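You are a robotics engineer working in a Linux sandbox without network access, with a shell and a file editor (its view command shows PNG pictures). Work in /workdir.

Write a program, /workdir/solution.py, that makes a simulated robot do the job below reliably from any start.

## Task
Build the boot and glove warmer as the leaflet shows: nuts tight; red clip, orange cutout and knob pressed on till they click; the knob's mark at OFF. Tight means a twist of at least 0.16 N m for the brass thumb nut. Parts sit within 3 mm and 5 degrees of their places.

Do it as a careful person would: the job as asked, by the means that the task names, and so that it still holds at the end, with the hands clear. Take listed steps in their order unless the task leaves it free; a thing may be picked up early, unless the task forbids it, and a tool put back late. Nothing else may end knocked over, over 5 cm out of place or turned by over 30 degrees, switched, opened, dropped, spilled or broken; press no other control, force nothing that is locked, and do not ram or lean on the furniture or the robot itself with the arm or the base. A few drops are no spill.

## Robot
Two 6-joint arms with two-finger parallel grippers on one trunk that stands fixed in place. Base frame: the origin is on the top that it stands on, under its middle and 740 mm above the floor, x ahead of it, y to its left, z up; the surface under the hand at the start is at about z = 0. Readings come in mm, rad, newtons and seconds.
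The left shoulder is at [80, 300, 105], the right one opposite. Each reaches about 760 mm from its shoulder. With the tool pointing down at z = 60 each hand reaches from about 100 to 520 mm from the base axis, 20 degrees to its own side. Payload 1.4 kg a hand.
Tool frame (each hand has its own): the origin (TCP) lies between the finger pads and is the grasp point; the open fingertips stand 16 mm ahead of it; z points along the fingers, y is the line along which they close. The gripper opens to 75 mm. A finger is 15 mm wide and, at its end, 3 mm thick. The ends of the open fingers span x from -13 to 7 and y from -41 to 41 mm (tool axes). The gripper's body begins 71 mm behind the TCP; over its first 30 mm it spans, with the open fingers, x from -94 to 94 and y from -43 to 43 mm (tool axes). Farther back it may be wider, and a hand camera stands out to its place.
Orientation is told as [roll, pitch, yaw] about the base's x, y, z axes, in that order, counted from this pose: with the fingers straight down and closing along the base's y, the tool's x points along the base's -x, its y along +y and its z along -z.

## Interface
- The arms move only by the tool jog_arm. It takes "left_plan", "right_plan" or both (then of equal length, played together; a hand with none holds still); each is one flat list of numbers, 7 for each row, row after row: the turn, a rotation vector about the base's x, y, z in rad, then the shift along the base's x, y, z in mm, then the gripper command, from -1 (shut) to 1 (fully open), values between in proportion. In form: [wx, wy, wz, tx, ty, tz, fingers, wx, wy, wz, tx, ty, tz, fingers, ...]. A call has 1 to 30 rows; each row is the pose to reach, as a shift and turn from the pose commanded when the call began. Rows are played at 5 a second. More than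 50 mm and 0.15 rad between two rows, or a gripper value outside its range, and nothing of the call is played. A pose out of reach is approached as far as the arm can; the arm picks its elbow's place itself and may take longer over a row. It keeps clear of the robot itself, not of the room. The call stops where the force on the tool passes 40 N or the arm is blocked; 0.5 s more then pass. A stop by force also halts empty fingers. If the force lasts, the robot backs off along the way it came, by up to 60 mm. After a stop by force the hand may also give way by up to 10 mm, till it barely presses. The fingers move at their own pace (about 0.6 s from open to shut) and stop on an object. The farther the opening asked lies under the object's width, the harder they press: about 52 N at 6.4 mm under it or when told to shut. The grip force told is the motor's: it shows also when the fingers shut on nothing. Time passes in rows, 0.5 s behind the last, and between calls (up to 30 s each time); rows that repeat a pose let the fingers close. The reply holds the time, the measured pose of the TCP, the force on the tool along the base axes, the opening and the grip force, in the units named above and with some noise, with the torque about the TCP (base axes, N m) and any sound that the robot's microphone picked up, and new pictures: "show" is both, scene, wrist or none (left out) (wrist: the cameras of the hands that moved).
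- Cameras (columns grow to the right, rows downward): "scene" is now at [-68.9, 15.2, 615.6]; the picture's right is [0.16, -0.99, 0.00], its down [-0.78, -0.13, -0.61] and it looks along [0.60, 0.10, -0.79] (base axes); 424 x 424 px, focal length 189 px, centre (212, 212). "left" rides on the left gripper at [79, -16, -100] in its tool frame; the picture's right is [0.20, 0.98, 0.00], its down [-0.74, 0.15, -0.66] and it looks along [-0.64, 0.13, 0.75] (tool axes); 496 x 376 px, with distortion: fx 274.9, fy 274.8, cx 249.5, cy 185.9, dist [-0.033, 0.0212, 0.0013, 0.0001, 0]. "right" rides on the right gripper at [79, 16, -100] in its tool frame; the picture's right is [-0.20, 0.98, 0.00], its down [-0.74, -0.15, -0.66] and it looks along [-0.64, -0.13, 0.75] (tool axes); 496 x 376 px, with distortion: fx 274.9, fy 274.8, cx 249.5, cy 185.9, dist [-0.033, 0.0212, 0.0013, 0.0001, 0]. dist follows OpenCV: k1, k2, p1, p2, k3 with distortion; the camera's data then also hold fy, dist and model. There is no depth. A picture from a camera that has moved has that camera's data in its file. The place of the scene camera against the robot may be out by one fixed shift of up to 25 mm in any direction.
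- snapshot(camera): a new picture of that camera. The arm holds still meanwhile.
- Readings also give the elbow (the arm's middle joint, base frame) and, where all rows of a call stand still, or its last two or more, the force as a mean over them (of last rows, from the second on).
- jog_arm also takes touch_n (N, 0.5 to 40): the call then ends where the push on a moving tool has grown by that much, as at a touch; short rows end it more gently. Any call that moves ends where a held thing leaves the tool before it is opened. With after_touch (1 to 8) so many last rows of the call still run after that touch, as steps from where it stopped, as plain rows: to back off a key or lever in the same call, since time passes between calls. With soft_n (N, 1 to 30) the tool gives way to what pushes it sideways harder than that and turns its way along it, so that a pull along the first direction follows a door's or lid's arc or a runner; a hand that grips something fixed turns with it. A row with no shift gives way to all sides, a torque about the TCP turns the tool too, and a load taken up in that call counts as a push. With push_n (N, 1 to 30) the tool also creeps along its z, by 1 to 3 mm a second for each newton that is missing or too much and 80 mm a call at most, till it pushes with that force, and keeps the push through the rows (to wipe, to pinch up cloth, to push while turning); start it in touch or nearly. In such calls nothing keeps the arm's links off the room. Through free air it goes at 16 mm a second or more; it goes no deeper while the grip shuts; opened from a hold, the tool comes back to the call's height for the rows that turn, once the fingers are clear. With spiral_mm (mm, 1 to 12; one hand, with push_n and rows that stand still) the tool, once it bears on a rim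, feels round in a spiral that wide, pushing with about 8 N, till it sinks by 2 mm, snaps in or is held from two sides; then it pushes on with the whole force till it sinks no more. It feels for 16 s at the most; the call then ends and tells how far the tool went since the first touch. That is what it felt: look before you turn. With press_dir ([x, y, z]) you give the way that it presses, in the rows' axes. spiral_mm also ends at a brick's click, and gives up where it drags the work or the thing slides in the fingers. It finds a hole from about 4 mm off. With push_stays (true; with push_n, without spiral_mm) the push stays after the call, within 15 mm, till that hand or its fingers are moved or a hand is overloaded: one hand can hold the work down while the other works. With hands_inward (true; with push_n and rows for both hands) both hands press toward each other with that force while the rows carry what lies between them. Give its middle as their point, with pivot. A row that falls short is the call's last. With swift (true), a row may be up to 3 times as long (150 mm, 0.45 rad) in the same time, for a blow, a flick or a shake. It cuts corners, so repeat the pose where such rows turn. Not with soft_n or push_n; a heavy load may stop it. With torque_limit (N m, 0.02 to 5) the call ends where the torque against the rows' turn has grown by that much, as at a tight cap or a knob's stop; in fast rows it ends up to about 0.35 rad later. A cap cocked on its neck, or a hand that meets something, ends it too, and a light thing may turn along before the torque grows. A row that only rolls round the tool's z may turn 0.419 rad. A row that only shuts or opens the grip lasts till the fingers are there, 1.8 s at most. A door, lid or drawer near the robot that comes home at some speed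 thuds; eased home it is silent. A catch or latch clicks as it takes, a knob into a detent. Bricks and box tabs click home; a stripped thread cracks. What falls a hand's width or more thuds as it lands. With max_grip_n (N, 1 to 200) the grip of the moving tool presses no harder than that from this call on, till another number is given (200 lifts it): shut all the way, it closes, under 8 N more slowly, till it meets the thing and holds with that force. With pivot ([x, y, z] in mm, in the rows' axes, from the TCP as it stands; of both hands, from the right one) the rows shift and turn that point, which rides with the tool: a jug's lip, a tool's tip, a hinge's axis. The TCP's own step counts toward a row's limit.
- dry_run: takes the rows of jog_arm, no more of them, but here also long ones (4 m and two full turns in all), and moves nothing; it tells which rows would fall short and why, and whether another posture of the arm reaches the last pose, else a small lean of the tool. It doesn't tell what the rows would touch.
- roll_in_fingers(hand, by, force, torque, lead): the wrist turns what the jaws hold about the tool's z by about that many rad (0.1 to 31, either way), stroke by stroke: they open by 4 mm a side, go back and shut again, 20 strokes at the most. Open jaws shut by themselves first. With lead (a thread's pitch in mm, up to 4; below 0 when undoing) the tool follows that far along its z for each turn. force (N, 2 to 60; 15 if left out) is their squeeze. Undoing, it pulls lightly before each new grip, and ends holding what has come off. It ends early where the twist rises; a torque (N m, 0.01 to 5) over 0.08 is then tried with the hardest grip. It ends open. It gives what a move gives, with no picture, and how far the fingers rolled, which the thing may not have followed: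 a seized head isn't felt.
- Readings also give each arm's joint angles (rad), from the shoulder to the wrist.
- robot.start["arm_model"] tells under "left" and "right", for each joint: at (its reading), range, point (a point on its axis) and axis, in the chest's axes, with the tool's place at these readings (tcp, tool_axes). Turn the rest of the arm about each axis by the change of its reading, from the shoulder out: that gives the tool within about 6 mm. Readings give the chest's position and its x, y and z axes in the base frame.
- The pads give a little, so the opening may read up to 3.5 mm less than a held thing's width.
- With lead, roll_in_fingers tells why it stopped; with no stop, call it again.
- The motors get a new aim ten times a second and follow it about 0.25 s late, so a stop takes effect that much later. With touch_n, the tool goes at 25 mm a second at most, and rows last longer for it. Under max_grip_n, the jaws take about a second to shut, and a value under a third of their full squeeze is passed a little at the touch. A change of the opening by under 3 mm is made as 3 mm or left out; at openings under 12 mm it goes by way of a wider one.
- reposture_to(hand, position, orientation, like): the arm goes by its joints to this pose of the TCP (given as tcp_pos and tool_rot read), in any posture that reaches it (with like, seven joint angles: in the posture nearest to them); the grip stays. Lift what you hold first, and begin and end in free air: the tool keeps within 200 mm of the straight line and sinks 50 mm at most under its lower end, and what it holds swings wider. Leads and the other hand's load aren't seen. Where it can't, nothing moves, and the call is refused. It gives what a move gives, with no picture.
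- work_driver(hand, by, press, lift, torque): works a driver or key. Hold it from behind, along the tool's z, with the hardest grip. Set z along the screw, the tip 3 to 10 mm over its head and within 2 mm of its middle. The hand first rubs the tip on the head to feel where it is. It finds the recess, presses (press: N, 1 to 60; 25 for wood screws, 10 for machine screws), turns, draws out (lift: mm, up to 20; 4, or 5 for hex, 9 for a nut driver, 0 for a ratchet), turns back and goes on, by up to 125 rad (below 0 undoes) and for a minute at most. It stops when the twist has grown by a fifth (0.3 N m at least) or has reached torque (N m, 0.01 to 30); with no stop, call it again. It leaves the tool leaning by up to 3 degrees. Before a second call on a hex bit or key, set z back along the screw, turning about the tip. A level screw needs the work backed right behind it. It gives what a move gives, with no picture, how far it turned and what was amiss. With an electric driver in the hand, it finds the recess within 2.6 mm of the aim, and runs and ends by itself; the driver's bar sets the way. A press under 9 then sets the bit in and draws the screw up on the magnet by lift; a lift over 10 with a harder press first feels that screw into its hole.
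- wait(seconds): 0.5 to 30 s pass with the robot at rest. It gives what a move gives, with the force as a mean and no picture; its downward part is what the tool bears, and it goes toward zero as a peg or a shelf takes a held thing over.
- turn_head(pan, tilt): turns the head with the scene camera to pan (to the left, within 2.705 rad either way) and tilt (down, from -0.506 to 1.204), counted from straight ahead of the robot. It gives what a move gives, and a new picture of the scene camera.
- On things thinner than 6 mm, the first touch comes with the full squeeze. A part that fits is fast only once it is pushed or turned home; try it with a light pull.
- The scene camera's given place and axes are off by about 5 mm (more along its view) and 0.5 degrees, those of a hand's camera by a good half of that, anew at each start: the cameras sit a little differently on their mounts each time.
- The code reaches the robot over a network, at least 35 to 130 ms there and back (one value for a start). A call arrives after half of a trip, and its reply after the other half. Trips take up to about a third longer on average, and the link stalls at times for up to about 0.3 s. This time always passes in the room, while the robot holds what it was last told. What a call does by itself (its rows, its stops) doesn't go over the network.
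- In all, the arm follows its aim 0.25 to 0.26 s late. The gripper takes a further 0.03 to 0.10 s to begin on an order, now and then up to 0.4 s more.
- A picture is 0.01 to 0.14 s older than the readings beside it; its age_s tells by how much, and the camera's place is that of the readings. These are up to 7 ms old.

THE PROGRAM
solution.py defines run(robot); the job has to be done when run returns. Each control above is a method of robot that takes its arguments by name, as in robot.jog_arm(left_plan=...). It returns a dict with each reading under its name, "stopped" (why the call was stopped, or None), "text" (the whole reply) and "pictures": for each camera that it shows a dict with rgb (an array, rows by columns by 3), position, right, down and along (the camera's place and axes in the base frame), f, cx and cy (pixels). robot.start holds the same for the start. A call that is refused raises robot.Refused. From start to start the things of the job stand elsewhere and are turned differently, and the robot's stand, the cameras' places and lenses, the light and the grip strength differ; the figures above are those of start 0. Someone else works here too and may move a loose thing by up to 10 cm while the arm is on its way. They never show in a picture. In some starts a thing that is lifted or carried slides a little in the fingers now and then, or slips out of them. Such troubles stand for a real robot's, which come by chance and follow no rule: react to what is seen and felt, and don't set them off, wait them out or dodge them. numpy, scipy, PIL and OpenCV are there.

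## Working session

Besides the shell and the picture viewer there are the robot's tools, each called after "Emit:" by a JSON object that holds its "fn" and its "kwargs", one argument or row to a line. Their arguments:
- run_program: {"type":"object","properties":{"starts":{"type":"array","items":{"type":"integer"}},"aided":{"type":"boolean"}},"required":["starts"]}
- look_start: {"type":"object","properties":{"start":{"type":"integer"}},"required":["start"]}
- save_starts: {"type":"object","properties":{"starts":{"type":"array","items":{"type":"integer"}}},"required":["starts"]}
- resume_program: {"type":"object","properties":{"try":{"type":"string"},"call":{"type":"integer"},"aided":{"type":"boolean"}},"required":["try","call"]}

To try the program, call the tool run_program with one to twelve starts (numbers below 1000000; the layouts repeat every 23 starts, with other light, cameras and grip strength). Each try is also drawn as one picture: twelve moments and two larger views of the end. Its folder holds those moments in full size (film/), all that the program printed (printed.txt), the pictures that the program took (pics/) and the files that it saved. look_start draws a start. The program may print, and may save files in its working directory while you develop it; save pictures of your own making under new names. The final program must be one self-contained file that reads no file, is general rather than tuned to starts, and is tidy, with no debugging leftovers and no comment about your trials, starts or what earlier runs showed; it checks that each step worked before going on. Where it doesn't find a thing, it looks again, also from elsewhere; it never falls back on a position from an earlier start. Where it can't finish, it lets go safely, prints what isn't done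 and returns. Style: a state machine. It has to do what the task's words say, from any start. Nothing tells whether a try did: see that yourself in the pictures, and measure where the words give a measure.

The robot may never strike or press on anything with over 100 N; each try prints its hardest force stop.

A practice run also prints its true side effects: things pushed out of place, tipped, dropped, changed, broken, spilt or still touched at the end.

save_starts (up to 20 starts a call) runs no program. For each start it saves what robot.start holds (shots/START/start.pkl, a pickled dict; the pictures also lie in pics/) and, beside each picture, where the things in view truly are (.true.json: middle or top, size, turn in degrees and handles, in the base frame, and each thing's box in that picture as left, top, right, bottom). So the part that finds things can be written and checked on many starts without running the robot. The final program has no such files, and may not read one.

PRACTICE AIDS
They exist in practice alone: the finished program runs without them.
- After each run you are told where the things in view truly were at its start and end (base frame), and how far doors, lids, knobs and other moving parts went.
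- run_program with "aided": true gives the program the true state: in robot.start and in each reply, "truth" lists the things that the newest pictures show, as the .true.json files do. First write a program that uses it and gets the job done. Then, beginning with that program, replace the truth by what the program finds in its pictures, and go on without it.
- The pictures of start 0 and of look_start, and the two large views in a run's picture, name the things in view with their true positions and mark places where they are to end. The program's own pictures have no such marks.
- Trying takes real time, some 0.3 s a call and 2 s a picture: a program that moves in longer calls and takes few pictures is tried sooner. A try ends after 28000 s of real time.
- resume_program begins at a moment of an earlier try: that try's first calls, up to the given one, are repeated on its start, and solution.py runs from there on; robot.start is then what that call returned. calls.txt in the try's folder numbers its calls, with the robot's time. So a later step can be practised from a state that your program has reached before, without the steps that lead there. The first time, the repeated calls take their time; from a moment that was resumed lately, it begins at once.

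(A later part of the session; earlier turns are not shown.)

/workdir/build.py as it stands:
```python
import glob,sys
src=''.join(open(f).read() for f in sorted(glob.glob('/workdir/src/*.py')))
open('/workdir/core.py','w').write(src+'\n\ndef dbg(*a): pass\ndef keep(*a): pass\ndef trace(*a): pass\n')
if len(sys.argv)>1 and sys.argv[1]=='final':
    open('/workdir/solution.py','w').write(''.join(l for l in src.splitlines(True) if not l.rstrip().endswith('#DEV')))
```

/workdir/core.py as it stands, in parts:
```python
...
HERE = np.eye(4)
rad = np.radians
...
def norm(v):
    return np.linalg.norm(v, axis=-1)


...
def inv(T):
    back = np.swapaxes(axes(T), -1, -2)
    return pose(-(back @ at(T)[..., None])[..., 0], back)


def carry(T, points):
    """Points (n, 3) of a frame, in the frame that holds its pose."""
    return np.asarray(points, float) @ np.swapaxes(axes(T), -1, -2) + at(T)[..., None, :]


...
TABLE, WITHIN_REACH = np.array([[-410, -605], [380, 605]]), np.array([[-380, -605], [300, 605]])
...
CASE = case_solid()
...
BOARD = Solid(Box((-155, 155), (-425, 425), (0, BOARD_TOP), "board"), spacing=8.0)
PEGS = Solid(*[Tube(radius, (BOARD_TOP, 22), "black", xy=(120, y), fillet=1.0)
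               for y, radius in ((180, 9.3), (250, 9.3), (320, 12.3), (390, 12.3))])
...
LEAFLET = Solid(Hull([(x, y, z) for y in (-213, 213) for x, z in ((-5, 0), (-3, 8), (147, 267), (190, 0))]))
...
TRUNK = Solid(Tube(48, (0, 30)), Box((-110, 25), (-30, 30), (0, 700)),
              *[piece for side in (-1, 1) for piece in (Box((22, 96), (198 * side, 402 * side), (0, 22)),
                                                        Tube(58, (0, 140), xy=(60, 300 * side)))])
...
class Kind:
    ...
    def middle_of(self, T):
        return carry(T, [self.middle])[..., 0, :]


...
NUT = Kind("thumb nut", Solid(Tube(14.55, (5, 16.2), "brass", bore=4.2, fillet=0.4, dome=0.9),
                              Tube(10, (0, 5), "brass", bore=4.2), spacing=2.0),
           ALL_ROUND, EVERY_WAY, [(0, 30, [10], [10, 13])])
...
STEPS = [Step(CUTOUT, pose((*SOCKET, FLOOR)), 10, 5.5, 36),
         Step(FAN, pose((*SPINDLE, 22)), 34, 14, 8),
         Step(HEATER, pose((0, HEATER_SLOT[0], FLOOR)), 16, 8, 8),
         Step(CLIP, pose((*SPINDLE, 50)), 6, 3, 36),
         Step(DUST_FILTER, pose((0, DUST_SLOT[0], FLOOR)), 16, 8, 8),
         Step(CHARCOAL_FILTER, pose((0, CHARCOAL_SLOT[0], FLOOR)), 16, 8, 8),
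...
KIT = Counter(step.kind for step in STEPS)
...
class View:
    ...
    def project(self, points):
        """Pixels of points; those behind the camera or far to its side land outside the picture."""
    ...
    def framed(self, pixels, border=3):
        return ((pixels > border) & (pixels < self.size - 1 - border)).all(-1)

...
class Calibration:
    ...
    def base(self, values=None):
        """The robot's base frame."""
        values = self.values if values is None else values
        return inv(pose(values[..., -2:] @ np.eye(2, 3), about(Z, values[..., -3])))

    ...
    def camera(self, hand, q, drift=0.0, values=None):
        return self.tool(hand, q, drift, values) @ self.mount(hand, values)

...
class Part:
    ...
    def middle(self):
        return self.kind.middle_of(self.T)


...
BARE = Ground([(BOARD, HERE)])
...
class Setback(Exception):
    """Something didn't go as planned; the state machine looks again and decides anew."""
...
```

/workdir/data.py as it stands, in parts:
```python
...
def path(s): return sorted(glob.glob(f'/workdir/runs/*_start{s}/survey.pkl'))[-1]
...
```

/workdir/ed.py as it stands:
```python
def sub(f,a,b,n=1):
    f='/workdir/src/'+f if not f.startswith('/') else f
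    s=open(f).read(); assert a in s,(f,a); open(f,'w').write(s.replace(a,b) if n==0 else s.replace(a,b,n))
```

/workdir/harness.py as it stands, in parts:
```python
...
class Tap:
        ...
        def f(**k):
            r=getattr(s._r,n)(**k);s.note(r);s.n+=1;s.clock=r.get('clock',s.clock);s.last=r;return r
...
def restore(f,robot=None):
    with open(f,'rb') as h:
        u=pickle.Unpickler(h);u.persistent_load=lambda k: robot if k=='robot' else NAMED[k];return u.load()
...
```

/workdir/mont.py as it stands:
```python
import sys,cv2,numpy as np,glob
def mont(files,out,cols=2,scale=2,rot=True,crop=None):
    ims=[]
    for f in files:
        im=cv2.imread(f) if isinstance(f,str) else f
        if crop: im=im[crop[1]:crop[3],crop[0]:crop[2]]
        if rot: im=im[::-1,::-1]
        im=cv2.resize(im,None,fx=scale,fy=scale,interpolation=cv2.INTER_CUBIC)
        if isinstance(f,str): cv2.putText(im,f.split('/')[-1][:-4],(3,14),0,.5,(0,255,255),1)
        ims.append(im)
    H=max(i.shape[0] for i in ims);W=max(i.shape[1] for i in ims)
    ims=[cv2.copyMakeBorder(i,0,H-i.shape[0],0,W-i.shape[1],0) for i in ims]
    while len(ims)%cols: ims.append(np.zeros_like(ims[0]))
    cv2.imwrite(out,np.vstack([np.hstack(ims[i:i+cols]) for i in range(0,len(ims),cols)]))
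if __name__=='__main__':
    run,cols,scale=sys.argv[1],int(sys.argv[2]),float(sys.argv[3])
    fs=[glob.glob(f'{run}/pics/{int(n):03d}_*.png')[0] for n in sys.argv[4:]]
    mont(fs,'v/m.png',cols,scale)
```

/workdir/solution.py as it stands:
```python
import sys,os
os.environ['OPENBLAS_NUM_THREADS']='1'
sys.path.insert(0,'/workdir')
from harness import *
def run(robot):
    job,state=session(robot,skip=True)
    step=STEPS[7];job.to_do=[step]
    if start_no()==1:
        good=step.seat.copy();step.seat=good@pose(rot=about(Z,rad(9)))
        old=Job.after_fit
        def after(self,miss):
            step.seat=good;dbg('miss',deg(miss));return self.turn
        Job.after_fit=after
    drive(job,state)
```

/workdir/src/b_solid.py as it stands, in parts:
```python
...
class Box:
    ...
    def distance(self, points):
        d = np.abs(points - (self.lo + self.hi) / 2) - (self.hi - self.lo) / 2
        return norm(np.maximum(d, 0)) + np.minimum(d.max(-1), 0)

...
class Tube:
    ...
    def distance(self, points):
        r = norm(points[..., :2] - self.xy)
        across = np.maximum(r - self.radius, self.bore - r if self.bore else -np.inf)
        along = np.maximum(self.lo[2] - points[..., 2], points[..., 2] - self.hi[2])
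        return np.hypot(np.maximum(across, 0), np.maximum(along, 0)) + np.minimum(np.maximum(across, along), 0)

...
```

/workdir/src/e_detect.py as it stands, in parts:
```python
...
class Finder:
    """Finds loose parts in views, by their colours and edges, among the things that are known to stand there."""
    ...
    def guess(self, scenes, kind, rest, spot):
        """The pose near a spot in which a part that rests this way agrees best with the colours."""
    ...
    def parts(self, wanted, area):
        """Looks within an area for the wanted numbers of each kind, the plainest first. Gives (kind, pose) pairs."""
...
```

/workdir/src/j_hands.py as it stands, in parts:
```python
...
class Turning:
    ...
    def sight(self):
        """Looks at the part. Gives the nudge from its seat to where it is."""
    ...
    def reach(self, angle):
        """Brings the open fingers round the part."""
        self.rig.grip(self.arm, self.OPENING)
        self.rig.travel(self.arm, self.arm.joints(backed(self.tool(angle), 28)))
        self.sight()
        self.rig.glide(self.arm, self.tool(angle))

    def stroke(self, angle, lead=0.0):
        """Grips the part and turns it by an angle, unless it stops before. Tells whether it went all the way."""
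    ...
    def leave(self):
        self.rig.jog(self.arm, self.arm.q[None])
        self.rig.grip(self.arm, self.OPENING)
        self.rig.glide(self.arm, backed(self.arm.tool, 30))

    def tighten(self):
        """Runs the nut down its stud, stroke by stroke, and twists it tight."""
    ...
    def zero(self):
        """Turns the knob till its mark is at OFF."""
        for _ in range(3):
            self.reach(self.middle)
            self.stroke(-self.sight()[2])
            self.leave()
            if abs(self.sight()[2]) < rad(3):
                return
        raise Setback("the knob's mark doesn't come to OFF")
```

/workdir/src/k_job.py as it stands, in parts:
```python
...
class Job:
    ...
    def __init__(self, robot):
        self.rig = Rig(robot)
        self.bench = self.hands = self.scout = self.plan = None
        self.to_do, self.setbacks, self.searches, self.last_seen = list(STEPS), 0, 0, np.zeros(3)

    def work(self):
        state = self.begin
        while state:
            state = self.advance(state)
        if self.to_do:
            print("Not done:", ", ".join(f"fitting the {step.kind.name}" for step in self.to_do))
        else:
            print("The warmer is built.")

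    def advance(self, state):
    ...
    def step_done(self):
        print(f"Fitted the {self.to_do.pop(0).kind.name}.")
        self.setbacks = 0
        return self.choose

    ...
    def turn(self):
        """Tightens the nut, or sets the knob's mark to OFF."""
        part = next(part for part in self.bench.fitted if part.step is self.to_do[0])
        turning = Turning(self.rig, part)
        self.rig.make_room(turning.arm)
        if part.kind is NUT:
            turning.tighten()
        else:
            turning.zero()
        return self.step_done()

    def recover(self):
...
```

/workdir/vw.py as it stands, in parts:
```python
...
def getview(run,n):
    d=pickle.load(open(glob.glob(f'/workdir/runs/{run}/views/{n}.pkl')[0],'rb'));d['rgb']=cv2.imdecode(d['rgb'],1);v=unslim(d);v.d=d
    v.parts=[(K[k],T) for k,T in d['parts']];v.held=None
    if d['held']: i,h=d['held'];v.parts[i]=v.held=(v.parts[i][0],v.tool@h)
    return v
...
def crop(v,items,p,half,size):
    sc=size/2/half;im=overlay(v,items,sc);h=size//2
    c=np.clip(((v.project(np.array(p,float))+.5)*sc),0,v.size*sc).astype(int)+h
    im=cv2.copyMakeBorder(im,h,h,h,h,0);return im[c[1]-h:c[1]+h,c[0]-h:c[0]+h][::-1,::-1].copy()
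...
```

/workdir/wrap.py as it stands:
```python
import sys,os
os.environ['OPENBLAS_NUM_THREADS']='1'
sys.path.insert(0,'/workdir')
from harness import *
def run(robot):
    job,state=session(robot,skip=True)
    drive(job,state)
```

```bash
cd /workdir && cat src/e_detect.py; cat vw.py
```

```text
# ---------------------------------------------------------------- finding the board and the leaflet

def find_board(view):
    """The pose of the dark board on the pale table, in the base frame, from the head's picture; or None."""
    cell, corner, shape = 5.0, np.array([-200.0, -1000.0]), (220, 400)
    ground = np.dstack([*(np.indices(shape) * cell + corner[:, None, None]), np.full(shape, BOARD_TOP)])
    pixels = view.project(ground).astype(np.float32)
    red, green, blue = np.moveaxis(np.log(cv2.remap(view.rgb, pixels, None, cv2.INTER_LINEAR) + 4.0), -1, 0)
    near = (np.abs(ground[..., 0] - 250) < 250) & (np.abs(ground[..., 1]) < 400)
    table = near & (green > np.percentile(green[near], 45)) & (red - blue > np.percentile((red - blue)[near], 45))
    shade, redness, warmth = (m - np.median(m[table]) for m in (green, red - green, green - blue))
    wood = (np.abs(shade) < 0.3) & (np.abs(redness) < 0.07) & (np.abs(warmth) < 0.1)
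    board = (shade < -0.35) & (shade > -1.4) & (redness > 0.1) & (warmth < 0.05)
    evidence = (board.astype(np.float32) - wood) * view.framed(pixels)
    offsets = np.dstack(np.indices((201, 201)) - 100) * cell
    best = (0.2, None)
    for yaw in rad(np.arange(-60, 61, 2)):
        beyond = (np.abs(offsets @ about(Z, yaw)[:2, :2]) - BOARD.hi[:2]).max(-1)
        template = np.where(np.abs(beyond) < 50, -np.sign(beyond), 0).astype(np.float32)
        scores = cv2.filter2D(evidence, -1, template / np.abs(template).sum(), borderType=cv2.BORDER_CONSTANT)
        if scores.max() > best[0]:
            spot = corner + cell * np.array(np.unravel_index(scores.argmax(), shape))
            best = scores.max(), pose(np.r_[spot, 0], about(Z, yaw))
    return best[1]


def find_leaflet(views):
    def fitted(start):
        return fit_edges(views, [(SHEET, HERE)], start, certainty([0.1, 0.1, 3], [15, 15, 0.2]), [(BULK, HERE)],
                         (8, 4, 2))

    outline = carry(LEAFLET_PLACE @ LEANING, SHEET.rims[:, :3])
    views = sorted(views, key=lambda view: -view.shows(outline).sum())[:6]
    best = max((fitted(shifted(LEAFLET_PLACE @ LEANING, (x, y, 0))) for x in (-4, 10) for y in range(-70, 71, 14)),
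               key=lambda fit: fit.support)
    return fitted(best.T).T @ inv(LEANING) if best.support > 0.4 else LEAFLET_PLACE


# ---------------------------------------------------------------- finding the parts

UNKNOWN = COLOURS.index("any")


def on_table(points):
    return ((points[..., :2] > TABLE[0]) & (points[..., :2] < TABLE[1])).all(-1)


class Scene:
    """A view's pixels sorted by colour, and the depth and colour of what is known to stand in it."""

    def __init__(self, view, things):
        self.view, self.rays = view, view.rays(view.grid).astype(np.float32)
        self.depth = view.eye[2] / np.maximum(-self.rays[..., 2], 1e-3)
        self.backdrop = np.where(on_table(view.eye + self.rays * self.depth[..., None]), 0, UNKNOWN).astype(np.uint8)
        self.depth[~view.open_to_view] = 0
        for solid, T in things:
            self.add(solid, T)
        self.labels = self.sort_pixels()

    def add(self, solid, T):
        eye = carry(inv(T), [self.view.eye])[0]
        for piece in solid.bulk:
            corners = self.view.project(carry(T, list(itertools.product(*zip(piece.lo, piece.hi))))) / 2
            (left, top), (right, bottom) = np.maximum([corners.min(0) - 2, corners.max(0) + 3], 0).astype(int)
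            window = np.s_[top:bottom, left:right]
            depth = piece.entry(eye, self.rays[window] @ axes(T) + 1e-9, -0.5)
            nearer = depth < self.depth[window]
            self.depth[window][nearer] = depth[nearer]
            self.backdrop[window][nearer] = COLOURS.index(piece.colour)

    def sort_pixels(self):
        tones = np.log(cv2.GaussianBlur(self.view.rgb.astype(np.float32), (0, 0), 0.6) + 8) @ TONES
        ground = (self.backdrop < 2) & (self.depth > 0)
        casts = tones[::2, ::2][ground] - np.array([PAINTS["wood"][0], PAINTS["board"][0]])[self.backdrop[ground], :3]
        casts = casts[(np.abs(casts - WOOD_TONE) < [0.6, 0.12, 0.12]).all(1)]
        tones = np.moveaxis(tones - (np.median(casts, 0) if len(casts) > 150 else WOOD_TONE), -1, 0).astype(np.float32)
        misfits = [np.min([sum(np.log(spread) + 3 * np.log1p(((tone - mean) / spread) ** 2 / 5)
                               for tone, mean, spread in zip(tones, blob[:3], blob[3:])) for blob in blobs], 0)
                   for blobs in PAINTS.values()]
        return np.argmin(misfits, 0).astype(np.uint8)

    def sample(self, points):
        """For each point: the colour of its pixel, whether it is in plain view, and the colour of what lies behind."""
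        pixels = self.view.project(points)
        column, row = np.moveaxis(np.clip(pixels + 0.5, 0, self.view.size - 1).astype(int), -1, 0)
        seen = self.view.framed(pixels, 0) & (norm(points - self.view.eye) < self.depth[row // 2, column // 2] + 4)
        return self.labels[row, column], seen, self.backdrop[row // 2, column // 2]


def evidence(scenes, kind, T):
    """For each pose of a part: by how many pixels the scenes speak for it, and how many could."""
    points, normals, colours, areas = kind.solid.dots
    points, normals = carry(T, points), normals @ np.swapaxes(axes(T), -1, -2)
    total, possible = np.zeros((2, len(T)))
    for scene in scenes:
        sight = scene.view.eye - points
        pixels = np.einsum("hnk,hnk->hn", sight, normals) * areas * scene.view.focal[0] ** 2 / norm(sight) ** 3
        poses, dots = np.nonzero(pixels > 0)
        labels, seen, behind = scene.sample(points[poses, dots])
        worth = AGREEMENT[colours[dots], labels, behind]
        pixels = pixels[poses, dots] * (seen & np.isfinite(worth))
        total += np.bincount(poses, pixels * np.nan_to_num(worth), len(T))
        possible += np.bincount(poses, pixels, len(T))
    return total, possible


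class Ground:
    """The heights of the tops on which a loose part may lie: those of the table and of some upright things."""

    def __init__(self, things):
        self.heights = np.zeros(TABLE[1] - TABLE[0], np.uint8)
        for solid, T in things:
            for piece in solid.bulk:
                corners = carry(T, list(itertools.product(*zip(piece.lo, piece.hi))))
                (x0, y0), (x1, y1) = self.cells(np.array([corners.min(0), corners.max(0) + 1]))
                window, top = self.heights[x0:x1, y0:y1], corners[:, 2].mean() + (piece.hi - piece.lo)[2] / 2
                flat = np.moveaxis(np.mgrid[x0:x1, y0:y1], 0, -1) + TABLE[0] + 0.5
                covered = piece.distance(carry(inv(T), np.dstack([flat, np.full(window.shape, top - 0.5)]))) <= 0
                window[covered] = np.maximum(window[covered], round(top))

    def cells(self, points):
        return np.clip(points[..., :2] - TABLE[0], 0, np.array(self.heights.shape) - 1).astype(int)

    def under(self, points):
        return self.heights[tuple(np.moveaxis(self.cells(points), -1, 0))].astype(float)

    def laid(self, kind, rot, middle):
        """Poses in which a part, turned by rot, touches the ground with its middle over a point."""
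        T = pose(middle * [1, 1, 0] - rot @ kind.middle, rot)
        points = carry(T, kind.solid.balls[:, :3])
        return shifted(T, (self.under(points) - points[..., 2]).max(-1)[..., None] * Z)


def refine(views, kind, T, others, turns=(5, 5, 8), shifts=(3, 3, 1.5)):
    """Fits a part to the edges in the views, from a pose that is known to about so many degrees and mm."""
    to_middle = lever(kind.middle_of(T) - at(T))
    info = to_middle.T @ certainty(turns, shifts) @ to_middle
    return fit_edges(views, [(kind.solid, HERE)], T, info, others, (3, 2, 1.5))


def tint_on_knob(view, T, radii, offsets):
    """How red a view shows a grid on the knob's top, which runs along and across the knob's x."""
    grid = np.array(list(itertools.product(radii, offsets, [KNOB_TOP])))
    pixels = view.project(carry(T, grid)).reshape(-1, len(offsets), 2).astype(np.float32)
    rgb = cv2.remap(view.rgb.astype(np.float32), pixels, None, cv2.INTER_CUBIC)
    return (1 - (rgb[..., 1] + 8) / (rgb[..., 0] + 8)).reshape(T.shape[:-2] + (len(radii), len(offsets)))


def mark_angle(views, T):
    """By what angle about its axis the views show the knob's red mark turned from this pose, or None."""
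    angles = rad(np.arange(-180, 180, 3))
    turned = T @ pose(rot=about(Z, angles))
    ends, tints = carry(turned, [(11, 0, KNOB_TOP)])[:, 0], {}
    for view in views:
        seen = view.shows(ends)
        if seen.mean() > 0.6 and unit(view.eye - ends[0]) @ axes(T)[:, 2] > 0.2:
            tint = tint_on_knob(view, turned, (5, 7, 9, 11), (-0.7, 0.7)).mean((1, 2))
            tints[view] = (tint - np.median(tint)) * seen
    if not tints or sum(tints.values()).max() < 0.09:
        return None
    best = sum(tints.values()).argmax()
    angle, view = angles[best], max(tints, key=lambda view: tints[view][best])
    radii, offsets = np.arange(2.5, 10.6, 0.5), np.arange(-4, 4.1, 0.25)
    for _ in range(2 if norm(view.eye - at(T)) < 220 else 0):
        tint = tint_on_knob(view, T @ pose(rot=about(Z, angle)), radii, offsets)
        pale, red = np.percentile(tint, [25, 95])
        weights = np.maximum(tint - 0.7 * pale - 0.3 * red, 1e-6)
        angle += np.clip(np.polyfit(radii, weights @ offsets / weights.sum(1), 1)[0], -0.2, 0.2)
    return angle


def with_mark(views, kind, T):
    """A part's pose; the knob's is turned about its axis to where the views show its mark."""
    return T @ pose(rot=about(Z, kind is KNOB and mark_angle(views, T) or 0.0))


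@dataclass(eq=False)
class Guess:
    score: float
    kind: Kind
    T: np.ndarray
    rest: np.ndarray
    scenes: list
    judged: bool = False
    doubtful: bool = False
    retried: bool = False


class Finder:
    """Finds loose parts in views, by their colours and edges, among the things that are known to stand there."""

    def __init__(self, views, things, ground, rng):
        self.things, self.ground, self.rng = list(things), ground, rng
        self.scenes = [Scene(view, things) for view in views]

    def best_scenes(self, point):
        """The scenes that show a place best."""
        around = point + 18 * np.array([X, -X, Y, -Y, Z])
        worth = np.array([scene.sample(around)[1].mean() / norm(scene.view.eye - point) for scene in self.scenes])
        return [self.scenes[k] for k in np.argsort(-worth)[:5] if worth[k] > 0]

    def likely_spots(self, kinds, area):
        """For each kind, the spots within an area (two corners) over which its colour gathers."""
        cell = 5.0
        flat = np.dstack(np.meshgrid(*[np.arange(low, high, cell) for low, high in np.transpose(area)], indexing="ij"))
        points = np.stack([np.dstack([flat, self.ground.under(flat) + height]) for height in (4, 13, 30)])
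        votes = {kind.colour: np.zeros(points.shape[:3], np.float32) for kind in kinds}
        views = np.zeros(points.shape[:3])
        for scene in self.scenes:
            labels, seen, behind = scene.sample(points)
            views += seen
            for colour, tally in votes.items():
                tally += seen * np.nan_to_num(AGREEMENT[COLOURS.index(colour), labels, behind])
        spots = {}
        for kind in kinds:
            share = np.maximum(votes[kind.colour] / (views + 1), 0)[:1 if kind is DECK else 3].mean(0)
            share = cv2.GaussianBlur(share, (0, 0), np.median(kind.size) / cell / 4)
            peaks = np.argwhere((share == cv2.dilate(share, np.ones((7, 7)))) & (share > 0.04))
            peaks = peaks[np.argsort(-share[tuple(peaks.T)])][:14 if kind.colour in ("white", "black") else 6]
            spots[kind] = points[1][tuple(peaks.T)]
        return spots

    def guess(self, scenes, kind, rest, spot):
        """The pose near a spot in which a part that rests this way agrees best with the colours."""
        rng = self.rng
        turning = not (kind.round and abs(rest[2, 2]) > 0.9 and len(kind.alike) > 1)
        count = 160 if turning else 50
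        spread = np.ptp(kind.solid.corners @ rest.T, axis=0)[:2].max() / 4 + 3
        rot = about(Z, rng.uniform(0, 2 * np.pi, count)) @ rest
        middle = spot + rng.normal(0, spread, (count, 3))
        for shift, yaw, tilt in ((0.5, 16, 0), (0.3, 9, 0), (0.15, 5, 5), (0.1, 3, 5), (0.05, 2, 3), (0, 0, 0)):
            T = self.ground.laid(kind, rot, middle)
            scores = evidence(scenes, kind, T)[0]
            best = np.argsort(-scores)[:5]
            if scores[best[0]] < 0 and yaw < 10:
                break
            kept = np.r_[best, best[rng.integers(0, 5, count // 4) // 2], best[rng.integers(0, 5, count // 8)]]
            fresh = (np.arange(len(kept)) >= 5)[:, None]
            flips = about(Z, np.pi * (rng.random(len(kept)) < 0.25) * fresh[:, 0])
            rot = turn(rng.normal(0, rad([tilt, tilt, yaw]), (len(kept), 3)) * fresh) @ flips @ rot[kept]
            middle = middle[kept] + rng.normal(0, shift * spread + 0.5, (len(kept), 3)) * fresh
        return Guess(scores[best[0]], kind, T[best[0]], rest, scenes)

    def rested(self, views, kind, T):
        """Fits a part that lies on the ground: flat on a face, unless it fits clearly better tilted."""
        free = refine(views, kind, T, self.things, (6, 6, 8), (3, 3, 2))
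        lowered = self.ground.laid(kind, axes(free.T), kind.middle_of(free.T))
        free = refine(views, kind, lowered, self.things, (2, 2, 4), (2, 2, 0.3))
        up = axes(free.T)[2]
        faces = np.array([Z, -Z, unit(up * [1, 1, 0])] if kind.round else [X, -X, Y, -Y, Z, -Z])
        face = axes(free.T) @ faces[np.argmax(faces @ up)]
        lowered = self.ground.laid(kind, aligning(face, Z) @ axes(free.T), kind.middle_of(free.T))
        flat = refine(views, kind, lowered, self.things, (0.02, 0.02, 4), (2, 2, 0.02))
        uneven = np.ptp(self.ground.under(carry(free.T, kind.solid.corners))) > 0
        return flat if flat.support > free.support - (0.04 if uneven else 0.15) else free

    def judge(self, guess, fit=None):
        """Fits a guess to the edges and scores it anew; one that isn't plausible gets no score."""
        views, kind = [scene.view for scene in guess.scenes], guess.kind
        fit = fit or self.rested(views, kind, guess.T)
        (total,), (possible,) = evidence(guess.scenes, kind, fit.T[None])
        plausible = total > max((0.3 if fit.support < 0.65 else 0.05) * possible, 30) and fit.support > 0.35
        guess.score, guess.judged = total * (0.3 + fit.support) / 1.3 * plausible, True
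        guess.T = with_mark(views, kind, fit.T)
        guess.doubtful = fit.support < 0.62
        guess.fit = fit, total, possible  #DEV
        return guess

    def near(self, kind, T):
        """The pose of a part that is expected to have about this one, or None."""
        views = [scene.view for scene in self.scenes]
        poses = nudged(T @ pose(kind.middle), planar_moves(9, 1, [-8, -4, 0, 4, 8])) @ pose(-kind.middle)
        starts = [T, *best_starts(views[0], [(kind.solid, HERE)], T, poses, self.things, 2)]
        expected = [self.judge(Guess(0, kind, T, None, self.scenes),
                               refine(views, kind, start, self.things, (1, 1, 3), (2, 2, 0.5))) for start in starts]
        others = [self.judge(self.guess(self.scenes, kind, rest, kind.middle_of(T))) for rest in kind.rests]
        best = max(expected + others, key=lambda guess: guess.score * (1.3 if guess in expected else 1))
        dbg('  near', [f"{g.score:.0f}/{g.fit[0].support:.2f}/{g.fit[1] / (g.fit[2] + 1):.2f}" for g in expected + others], deg(gap(T, kind.likest(best.T, T))))  #DEV
        return kind.likest(best.T, T) if best.score > 0 else None

    def parts(self, wanted, area):
        """Looks within an area for the wanted numbers of each kind, the plainest first. Gives (kind, pose) pairs."""
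        guesses, found, wanted = [], [], Counter(wanted)
        for kind, spots in self.likely_spots(list(wanted), area).items():
            for spot in spots:
                scenes = self.best_scenes(spot)
                guesses += [self.guess(scenes, kind, rest, spot) for rest in kind.rests if scenes]
        while guesses:
            guess = max(guesses, key=lambda guess: guess.score * (0.93 if guess.rest is UPSIDE_DOWN else 1))
            if wanted[guess.kind] <= 0 or guess.score <= 0:
                guesses.remove(guess)
            elif not guess.judged:
                self.judge(guess)
            elif guess.doubtful and not guess.retried:
                middle = guess.kind.middle_of(guess.T)
                fresh = [self.guess(guess.scenes, kind, rest, middle) for kind in +wanted
                         if kind.colour == guess.kind.colour for rest in 2 * kind.rests]
                guesses += fresh
                for tried in (guess, *fresh):
                    tried.retried = True
            else:
                found.append((guess.kind, guess.T))
                wanted[guess.kind] -= 1
                self.things.append((guess.kind.solid, guess.T))
                for scene in self.scenes:
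                    scene.add(*self.things[-1])
                guesses = [self.beside(rival, guess) for rival in guesses if rival is not guess and wanted[rival.kind]]
        return found

    def beside(self, rival, found):
        """What is left of a guess once another part has been found."""
        middle = rival.kind.middle_of(rival.T)
        if norm(middle - found.kind.middle_of(found.T)) < 120 + found.kind.size.max() / 2:
            score = evidence(rival.scenes, rival.kind, rival.T[None])[0][0]
            if 0 < score < 0.7 * rival.score:
                moved = self.guess(rival.scenes, rival.kind, rival.rest, middle)
                rival.T, score = moved.T, moved.score
            inside = found.kind.solid.distance(carry(inv(found.T) @ rival.T, rival.kind.solid.dots[0])) < 0
            rival.score, rival.judged = score * (inside.mean() < 0.1), False
        return rival
"""dev: crops of logged views with overlays.  vw.py run n1 n2 ... [h=half] [raw=1]"""
import os;os.environ['OPENBLAS_NUM_THREADS']='1'
from data import *
from mont import mont
import sys
K={k.name:k for k in KIT}
def getview(run,n):
    d=pickle.load(open(glob.glob(f'/workdir/runs/{run}/views/{n}.pkl')[0],'rb'));d['rgb']=cv2.imdecode(d['rgb'],1);v=unslim(d);v.d=d
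    v.parts=[(K[k],T) for k,T in d['parts']];v.held=None
    if d['held']: i,h=d['held'];v.parts[i]=v.held=(v.parts[i][0],v.tool@h)
    return v
def overlay(v,items,sc):
    im=cv2.resize(v.rgb[...,::-1].copy(),None,fx=sc,fy=sc,interpolation=cv2.INTER_CUBIC)
    for i,(solid,T) in enumerate(items):
        if not v.framed(v.project(carry(T,solid.corners)),-200).any(): continue
        px=v.edge_samples(solid,T,items[:i]+items[i+1:])[1]
        for x,y in (px+.5)*sc-.5: cv2.circle(im,(int(round(x)),int(round(y))),1 if sc>2 else 0,(0,255,0) if solid is not CASE else (255,0,255),-1)
    return im
def crop(v,items,p,half,size):
    sc=size/2/half;im=overlay(v,items,sc);h=size//2
    c=np.clip(((v.project(np.array(p,float))+.5)*sc),0,v.size*sc).astype(int)+h
    im=cv2.copyMakeBorder(im,h,h,h,h,0);return im[c[1]-h:c[1]+h,c[0]-h:c[0]+h][::-1,::-1].copy()
if __name__=='__main__':
    o=dict(h=50,raw=1,cols=4,size=330,ahead=None);out=[]
    for a in sys.argv[1:]:
        if '=' in a: k,x=a.split('=');o[k]=float(x)
        elif '_' in a: run=a
        else:
            v=getview(run,a)
            items=[(k.solid,T) for k,T in v.parts]+[(CASE,v.d.get('case',HERE)),(BOARD,HERE)]
            p=v.held[0].middle_of(v.held[1]) if v.held and o['ahead'] is None else carry(v.tool,[[0,0,o['ahead'] or 45]])[0]
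            if o.get('foot') and v.held: p=at(v.held[1])
            for it in ([[]] if o['raw']>0 else [])+([items] if o['raw']<2 else []):
                im=crop(v,it,p,o['h'],int(o['size']));cv2.putText(im,f'{run[4:]} {a}',(3,14),0,.5,(0,255,255),1);out.append(im)
    mont(out,'v/m.png',int(o['cols']),1,False)
```

```bash
cd /workdir && cat > u1.py <<'EOF'
"""dev: replay the survey's identification of a try.  u1.py run"""
from vw import *
from harness import restore
import time
run=sys.argv[1]
cks=sorted(int(f.split('ck')[-1][:-4]) for f in glob.glob(f'runs/{run}/ck*.pkl'))
job=restore(f'runs/{run}/ck{cks[0]}.pkl')[0]
ns=sorted(n for n in(int(os.path.basename(f)[:-4]) for f in glob.glob(f'runs/{run}/views/*')) if n<=cks[0])
V=[getview(run,n) for n in ns];cal=job.rig.cal
for v in V:
    if v.support<.5 or v.count<400: v.camera=cal.camera(v.hand,v.q,v.drift)
for p in job.bench.parts: print(p.kind.name,p.middle.round(),p.T[2,2].round(1))
if len(sys.argv)>2:
    out=[]
    for a in sys.argv[2:]:
        p=np.array(eval(a),float)
        vs=sorted([v for v in V if v.framed(v.project(p),10)],key=lambda v:norm(v.eye-p))[:6]
        for v in vs: out.append(crop(v,[],p,45,220))
        out+=[np.zeros((220,220,3),np.uint8)]*(6-len(vs))
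    mont(out,'v/m.png',6,1,False)
EOF
python3 u1.py 017_start18 81,-463,14 "(-123,-391,16)"
```

```text
deck [-70. 291.  22.] 1.0
long pipe [ 60. 443.  75.] 1.0
long pipe [173. 323.  75.] 1.0
blue nozzle [ 57. 197.  32.] 1.0
fan wheel [ 100. -200.   20.] 1.0
short pipe [ 93. 320.  51.] 1.0
blue nozzle [156. 450.  26.] 1.0
yellow nozzle [ -59. -370.   32.] 1.0
heater [  58. -469.   12.] -0.0
charcoal filter [  46. -378.   29.] 1.0
yellow nozzle [ -60. -291.   32.] 1.0
dust filter [ 107. -295.   29.] 1.0
short pipe [136. -56.  51.] 1.0
thumb nut [ 174. -442.    8.] 1.0
thumb nut [  30. -315.   14.] 1.0
orange cutout [ -11. -370.   14.] 0.0
knob [  72. -465.   14.] 0.0
red clip [  25. -189.   12.] 1.0
```

View /workdir/v/m.png

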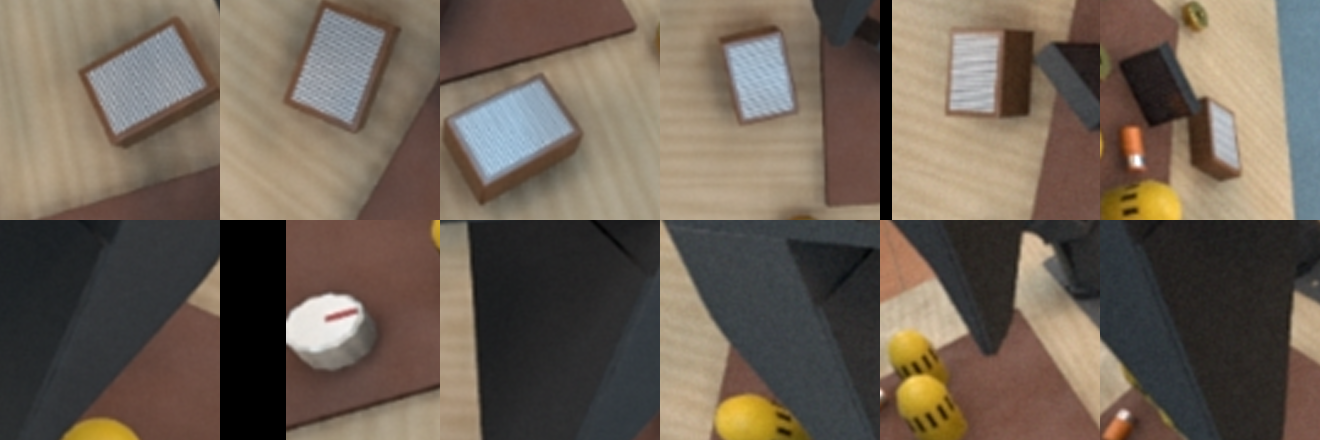

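```bash
cd /workdir && cat > /tmp/e.py <<'EOF'
import sys;sys.path.insert(0,'/workdir')
from ed import sub
sub('e_detect.py',"""            if wanted[guess.kind] <= 0 or guess.score <= 0:
""","""            if wanted[guess.kind] <= 0 or guess.score <= 0 or guess.judged and self.overlaps(guess):
""")
sub('e_detect.py',"""    def beside(self, rival, found):""","""    def overlaps(self, guess):
        \"\"\"Whether a guess lies partly inside something that is known.\"\"\"
        dots = carry(guess.T, guess.kind.solid.dots[0])
        return any((solid.distance(carry(inv(T), dots)) < -2).mean() > 0.15 for solid, T in self.things)

    def beside(self, rival, found):""")
sub('k_job.py',"""        if part.kind is NUT:
            turning.tighten()
        else:
            turning.zero()
        return self.step_done()
""","""        if part.kind is NUT:
            turning.tighten()
        elif not turning.zero():
            self.flaws.append("setting the knob's mark to OFF")
        return self.step_done()
""")
sub('k_job.py',"""        self.to_do, self.setbacks, self.searches, self.last_seen = list(STEPS), 0, 0, np.zeros(3)
""","""        self.to_do, self.flaws, self.setbacks, self.searches, self.last_seen = list(STEPS), [], 0, 0, np.zeros(3)
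""")
sub('k_job.py',"""        if self.to_do:
            print("Not done:", ", ".join(f"fitting the {step.kind.name}" for step in self.to_do))
        else:
            print("The warmer is built.")
""","""        undone = self.flaws + [f"fitting the {step.kind.name}" for step in self.to_do]
        print("Not done: " + ", ".join(undone) if undone else "The warmer is built.")
""")
sub('j_hands.py','''        """Turns the knob till its mark is at OFF."""
        for _ in range(3):
            self.reach(self.middle)
            self.stroke(-self.sight()[2])
            self.leave()
            if abs(self.sight()[2]) < rad(3):
                return
        raise Setback("the knob's mark doesn't come to OFF")
''','''        """Turns the knob till its mark is at OFF. Tells whether it has got there."""
        for _ in range(5):
            self.reach(self.middle)
            off = self.sight()[2]
            self.stroke(np.clip(-off - 0.02 * np.sign(off), self.low - self.middle, self.high - self.middle))
            self.leave()
            if abs(self.sight()[2]) < rad(2.5):
                return True
        return False
''')
EOF
python3 /tmp/e.py && python3 build.py && cat >> u1.py <<'EOF'
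else:
    b=job.bench;t=time.time()
    f=Finder(V,[(CASE,HERE),(BOARD,HERE),(PEGS,HERE),(LEAFLET,b.leaflet),(TRUNK,cal.base())],BARE,np.random.default_rng(0))
    for k,T in f.parts(KIT,WITHIN_REACH): print('  ',k.name,k.middle_of(T).round(),T[2,2].round(1))
    print(time.time()-t)
EOF
python3 u1.py 017_start18 | tail -20; cat src/b_solid.py
```

```text
red clip [  25. -189.   12.] 1.0
   deck [-70. 291.  22.] 1.0
   long pipe [173. 323.  75.] 1.0
   long pipe [ 60. 443.  75.] 1.0
   blue nozzle [ 57. 197.  32.] 1.0
   fan wheel [ 100. -200.   20.] 1.0
   short pipe [ 93. 320.  51.] 1.0
   blue nozzle [156. 450.  26.] 1.0
   yellow nozzle [ -59. -370.   32.] 1.0
   heater [  58. -469.   12.] -0.0
   charcoal filter [  46. -378.   29.] 1.0
   yellow nozzle [ -60. -291.   32.] 1.0
   dust filter [ 107. -295.   29.] 1.0
   short pipe [136. -56.  51.] 1.0
   thumb nut [ 174. -442.    8.] 1.0
   thumb nut [  30. -315.   14.] 1.0
   orange cutout [ -11. -370.   14.] 0.0
   knob [-123. -392.   16.] 1.0
   red clip [  25. -189.   12.] 1.0
30.75443720817566


# ---------------------------------------------------------------- solid models

class Box:
    """A box along the axes of its solid, with rounded edges."""
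    flat_sided = True

    def __init__(self, xs, ys, zs, colour="any", fillet=0.0, drawn=True, solid=True):
        self.lo, self.hi = np.sort(np.array([xs, ys, zs], float)).T
        self.colour, self.fillet, self.drawn, self.solid = colour, fillet, drawn, solid

    def distance(self, points):
        d = np.abs(points - (self.lo + self.hi) / 2) - (self.hi - self.lo) / 2
        return norm(np.maximum(d, 0)) + np.minimum(d.max(-1), 0)

    def entry(self, start, ray, inset=0.0):
        """How far along its ray each start enters the box; infinite where it misses."""
        inset = np.minimum(inset, (self.hi - self.lo) / 2)
        a, b = (self.lo + inset - start) / ray, (self.hi - inset - start) / ray
        near = np.maximum(np.minimum(a, b).max(-1), 0)
        return np.where(near < np.maximum(a, b).min(-1), near, np.inf)

    def rims(self, spacing):
        """Points on the edges, with the normals of the two faces that meet there."""
        size = self.hi - self.lo
        for k in np.flatnonzero(size > 4):
            count = max(1, int((size[k] - 3) / spacing))
            along = self.lo[k] + 1.5 + (size[k] - 3) * (np.arange(count) + 0.5) / count
            i, j = (k + 1) % 3, (k + 2) % 3
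            for u, v in itertools.product((-1, 1), repeat=2):
                points = np.tile(np.where(u * np.eye(3)[i] + v * np.eye(3)[j] > 0, self.hi, self.lo), (count, 1))
                points[:, k] = along
                yield points, u * np.eye(3)[i], v * np.eye(3)[j], self.fillet

    def flanks(self, eye, spacing):
        return ()

    def skin(self, spacing):
        """Points spread over the faces, their normals and the area of each."""
        size = self.hi - self.lo
        for k, side in itertools.product(range(3), (0, 1)):
            counts = np.where(np.arange(3) == k, 1, np.ceil(size / spacing)).astype(int)
            shares = (np.indices(counts).reshape(3, -1).T + 0.5) / counts
            shares[:, k] = side
            yield self.lo + shares * size, (2 * side - 1) * np.eye(3)[k], size.prod() / size[k] / len(shares)


class Tube:
    """An upright cylinder, hollow if it has a bore. Its top may be rounded more than its foot."""
    flat_sided = False

    def __init__(self, radius, zs, colour="any", bore=0.0, xy=(0, 0), fillet=0.0, dome=None, drawn=True, solid=True):
        self.radius, self.bore, self.xy = radius, bore, np.array(xy, float)
        self.lo, self.hi = np.r_[self.xy - radius, zs[0]], np.r_[self.xy + radius, zs[1]]
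        self.colour, self.fillet, self.drawn, self.solid = colour, fillet, drawn, solid
        self.dome = fillet if dome is None else dome

    def distance(self, points):
        r = norm(points[..., :2] - self.xy)
        across = np.maximum(r - self.radius, self.bore - r if self.bore else -np.inf)
        along = np.maximum(self.lo[2] - points[..., 2], points[..., 2] - self.hi[2])
        return np.hypot(np.maximum(across, 0), np.maximum(along, 0)) + np.minimum(np.maximum(across, along), 0)

    def entry(self, start, ray, inset=0.0):
        offset, flat = start[..., :2] - self.xy, ray[..., :2]
        square = (flat ** 2).sum(-1)
        nearest = -(offset * flat).sum(-1) / square

        def chord(radius):
            half = np.sqrt(np.maximum(nearest ** 2 - ((offset ** 2).sum(-1) - radius ** 2) / square, 0))
            return nearest - half, nearest + half

        top = self.hi[2] - inset - (0.75 * self.dome if self.dome > 3 else 0)
        a, b = (self.lo[2] + inset - start[..., 2]) / ray[..., 2], (top - start[..., 2]) / ray[..., 2]
        first, last = chord(self.radius - inset)
        near, far = np.maximum(np.maximum(np.minimum(a, b), first), 0), np.minimum(np.maximum(a, b), last)
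        if self.bore:
            first, last = chord(self.bore + inset)
            near = np.where((near >= first) & (near < last), last, near)
        return np.where(near < far, near, np.inf)

    def rims(self, spacing):
        for radius, outward in ((self.radius, 1), (self.bore, -1)):
            if radius:
                count = 4 * max(3, int(np.pi / 2 * radius / spacing))
                radial = about(Z, (np.arange(count) + 0.5) * 2 * np.pi / count) @ X
                for z, up in ((self.lo[2], -Z), (self.hi[2], Z)):
                    fillet = 0 if outward < 0 else self.dome if up[2] > 0 else self.fillet
                    yield np.r_[self.xy, z] + radius * radial, outward * radial, up, fillet

    def flanks(self, eye, spacing):
        """Points and normals on the two straight outlines, as seen from the eye."""
        toward = eye[:2] - self.xy
        low, high = self.lo[2] + self.fillet, self.hi[2] - self.dome
        count = max(1, round((high - low) / spacing))
        for side in (-1, 1):
            normal = about(Z, heading(toward) + side * np.arccos(min(1, self.radius / norm(toward)))) @ X
            heights = low + (high - low) * (np.arange(count) + 0.5) / count
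            yield np.r_[self.xy, 0] + self.radius * normal + np.outer(heights, Z), np.tile(normal, (count, 1))

    def skin(self, spacing):
        """Points spread over the outside, their normals and the area of each."""
        def spread(low, high):
            marks = np.linspace(low, high, int(np.ceil((high - low) / spacing)) + 1)
            return list(zip((marks[1:] + marks[:-1]) / 2, np.diff(marks)))

        dome = self.dome if self.dome > 3 else 0
        low, high = self.lo[2], self.hi[2]
        profile = [(self.radius, z, 1, 0, width) for z, width in spread(low, high - dome)]
        profile += [(r, low, 0, -1, width) for r, width in spread(self.bore, self.radius)]
        profile += [(r, high, 0, 1, width) for r, width in spread(self.bore, self.radius - dome)]
        for arc, width in spread(0, dome * np.pi / 2):
            out, up = np.cos(arc / dome), np.sin(arc / dome)
            profile.append((self.radius - dome * (1 - out), high - dome * (1 - up), out, up, width))
        for r, z, out, up, width in profile:
            arcs, lengths = np.transpose(spread(0, 2 * np.pi * r))
            radial = about(Z, arcs / r) @ X
            yield np.r_[self.xy, z] + r * radial, out * radial + up * Z, width * lengths[0]


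class Solid:
    """A rigid union of boxes and tubes. A piece that isn't solid is a marking or a hole on another."""

    def __init__(self, *pieces, spacing=2.5):
        self.pieces, self.spacing = pieces, spacing
        self.bulk = [piece for piece in pieces if piece.solid]
        self.lo = np.min([piece.lo for piece in pieces], 0)
        self.hi = np.max([piece.hi for piece in pieces], 0)
        self.corners = np.array(list(itertools.product(*zip(self.lo, self.hi))))

    def distance(self, points):
        return np.min([piece.distance(points) for piece in self.bulk], 0)

    def hides(self, points, eye, slack=0.1):
        """Which points the solid hides from the eye (both in its own frame)."""
        ray = eye - points + 1e-7
        return np.any([piece.entry(points, ray, slack + 0.45 * piece.fillet) < 1 for piece in self.bulk], 0)

    @cached_property
    def balls(self):
        """Rows of centre and radius along the solid's outside, to keep it clear of things."""
        spacing = np.clip(norm(self.hi - self.lo) / 10, 6, 16)
        points = [points for piece in self.bulk for found in (piece.rims(spacing), piece.skin(1.5 * spacing))
                  for points, *_ in found]
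        points = np.vstack(points)
        return np.c_[points, np.zeros(len(points))]

    @cached_property
    def dots(self):
        """Points spread over the outside, with their normals, their colours and the area that each stands for."""
        size = self.hi - self.lo
        spacing = min(np.sqrt(size @ np.roll(size, 1) / 90), 15)
        found = []
        for piece in self.bulk:
            own = np.vstack([np.c_[points, np.broadcast_to(normals, points.shape), np.full(len(points), area)]
                             for points, normals, area in piece.skin(spacing)])
            for other in self.bulk:
                own = own[(other.distance(own[:, :3] + 0.3 * own[:, 3:6]) > 0) | (other is piece)]
            found.append(own)
        found = np.vstack(found)
        colours = np.zeros(len(found), int)
        for piece in self.pieces:
            colours[piece.distance(found[:, :3]) < 0.01] = COLOURS.index(piece.colour)
        return found[:, :3], found[:, 3:6], colours, found[:, 6]

    @cached_property
    def rims(self):
        rows = []
        for piece in self.pieces:
            for points, n1, n2, fillet in piece.rims(self.spacing) if piece.drawn else ():
                n1, n2 = np.broadcast_to(n1, points.shape), np.broadcast_to(n2, points.shape)
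                around = points + 0.5 * np.array([n1 - n2, n2 - n1, n1 + n2])
                filled = np.zeros(around.shape[:2], bool)
                for other in self.bulk if piece.solid else ():
                    if other.colour == piece.colour:
                        filled |= other.distance(around) < 0
                flush = filled.sum(0) % 2 == 1
                rows.append(np.c_[points, n1, n2, np.tile((fillet, piece.flat_sided), (len(points), 1))][~flush])
        return np.vstack(rows)

    def edges(self, eye):
        """Points and tangents of the edges that show from the eye, and how far its rounding blurs each.

        A rounded edge that isn't on the outline shows where it meets a flat face.
        """
        points, n1, n2, fillet, flat = np.split(self.rims, [3, 6, 9, 10], 1)
        core = points - fillet * (n1 + n2)
        sight = unit(eye - core)
        a, b = (n1 * sight).sum(1, keepdims=True), (n2 * sight).sum(1, keepdims=True)
        outline = a * b < 0
        normals = unit(np.where(outline, np.abs(b) * n1 + np.abs(a) * n2, flat * n1 + n2))
        tangents = np.where(outline & (fillet > 3), np.cross(normals, sight), np.cross(n1, n2))
        keep = (outline | (a > 0) & (fillet < 3))[:, 0]
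        blurs = 0.6 * fillet * flat * ~outline
        found = [((core + fillet * normals)[keep], tangents[keep], normals[keep], blurs[keep])]
        for piece in self.bulk:
            for points, normals in piece.flanks(eye, self.spacing) if piece.drawn else ():
                found.append((points, np.tile(Z, (len(points), 1)), normals, np.zeros((len(points), 1))))
        points, tangents, normals, blurs = (np.vstack(column) for column in zip(*found))
        seen = ~self.hides(points + 0.05 * normals, eye)
        return points[seen], tangents[seen], blurs[seen]


class Hull:
    """The convex hull of some points. It only hides things and gets in their way."""
    colour, fillet, drawn, solid = "any", 0.0, False, True

    def __init__(self, points):
        self.points = np.array(points, float)
        self.lo, self.hi = self.points.min(0), self.points.max(0)
        self.planes = np.unique(ConvexHull(self.points).equations.round(6), axis=0)

    def distance(self, points):
        return (points @ self.planes[:, :3].T + self.planes[:, 3]).max(-1)

    def entry(self, start, ray, inset=0.0):
        rate = ray @ self.planes[:, :3].T
        crossing = -(start @ self.planes[:, :3].T + self.planes[:, 3] + inset) / rate
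        near = np.maximum(np.where(rate < 0, crossing, 0).max(-1), 0)
        return np.where(near < np.where(rate > 0, crossing, np.inf).min(-1), near, np.inf)


class Balls:
    """Balls that get in the way of things."""
    solid = True

    def __init__(self, centres, radii):
        self.centres, self.radii = centres, radii
        self.lo, self.hi = (centres - radii[:, None]).min(0), (centres + radii[:, None]).max(0)

    def distance(self, points):
        return (norm(points[..., None, :] - self.centres) - self.radii).min(-1)
```

```bash
cd /workdir && python3 build.py && cp wrap.py solution.py && rm -rf src018 && cp -r src src018 && free -m && df -h /workdir | tail -1
```

```text
               total        used        free      shared  buff/cache   available
Mem:            3984         282        3761          13         128        3702
Swap:              0           0           0
/dev/vda        252G  4.2G   77G   6% /
```

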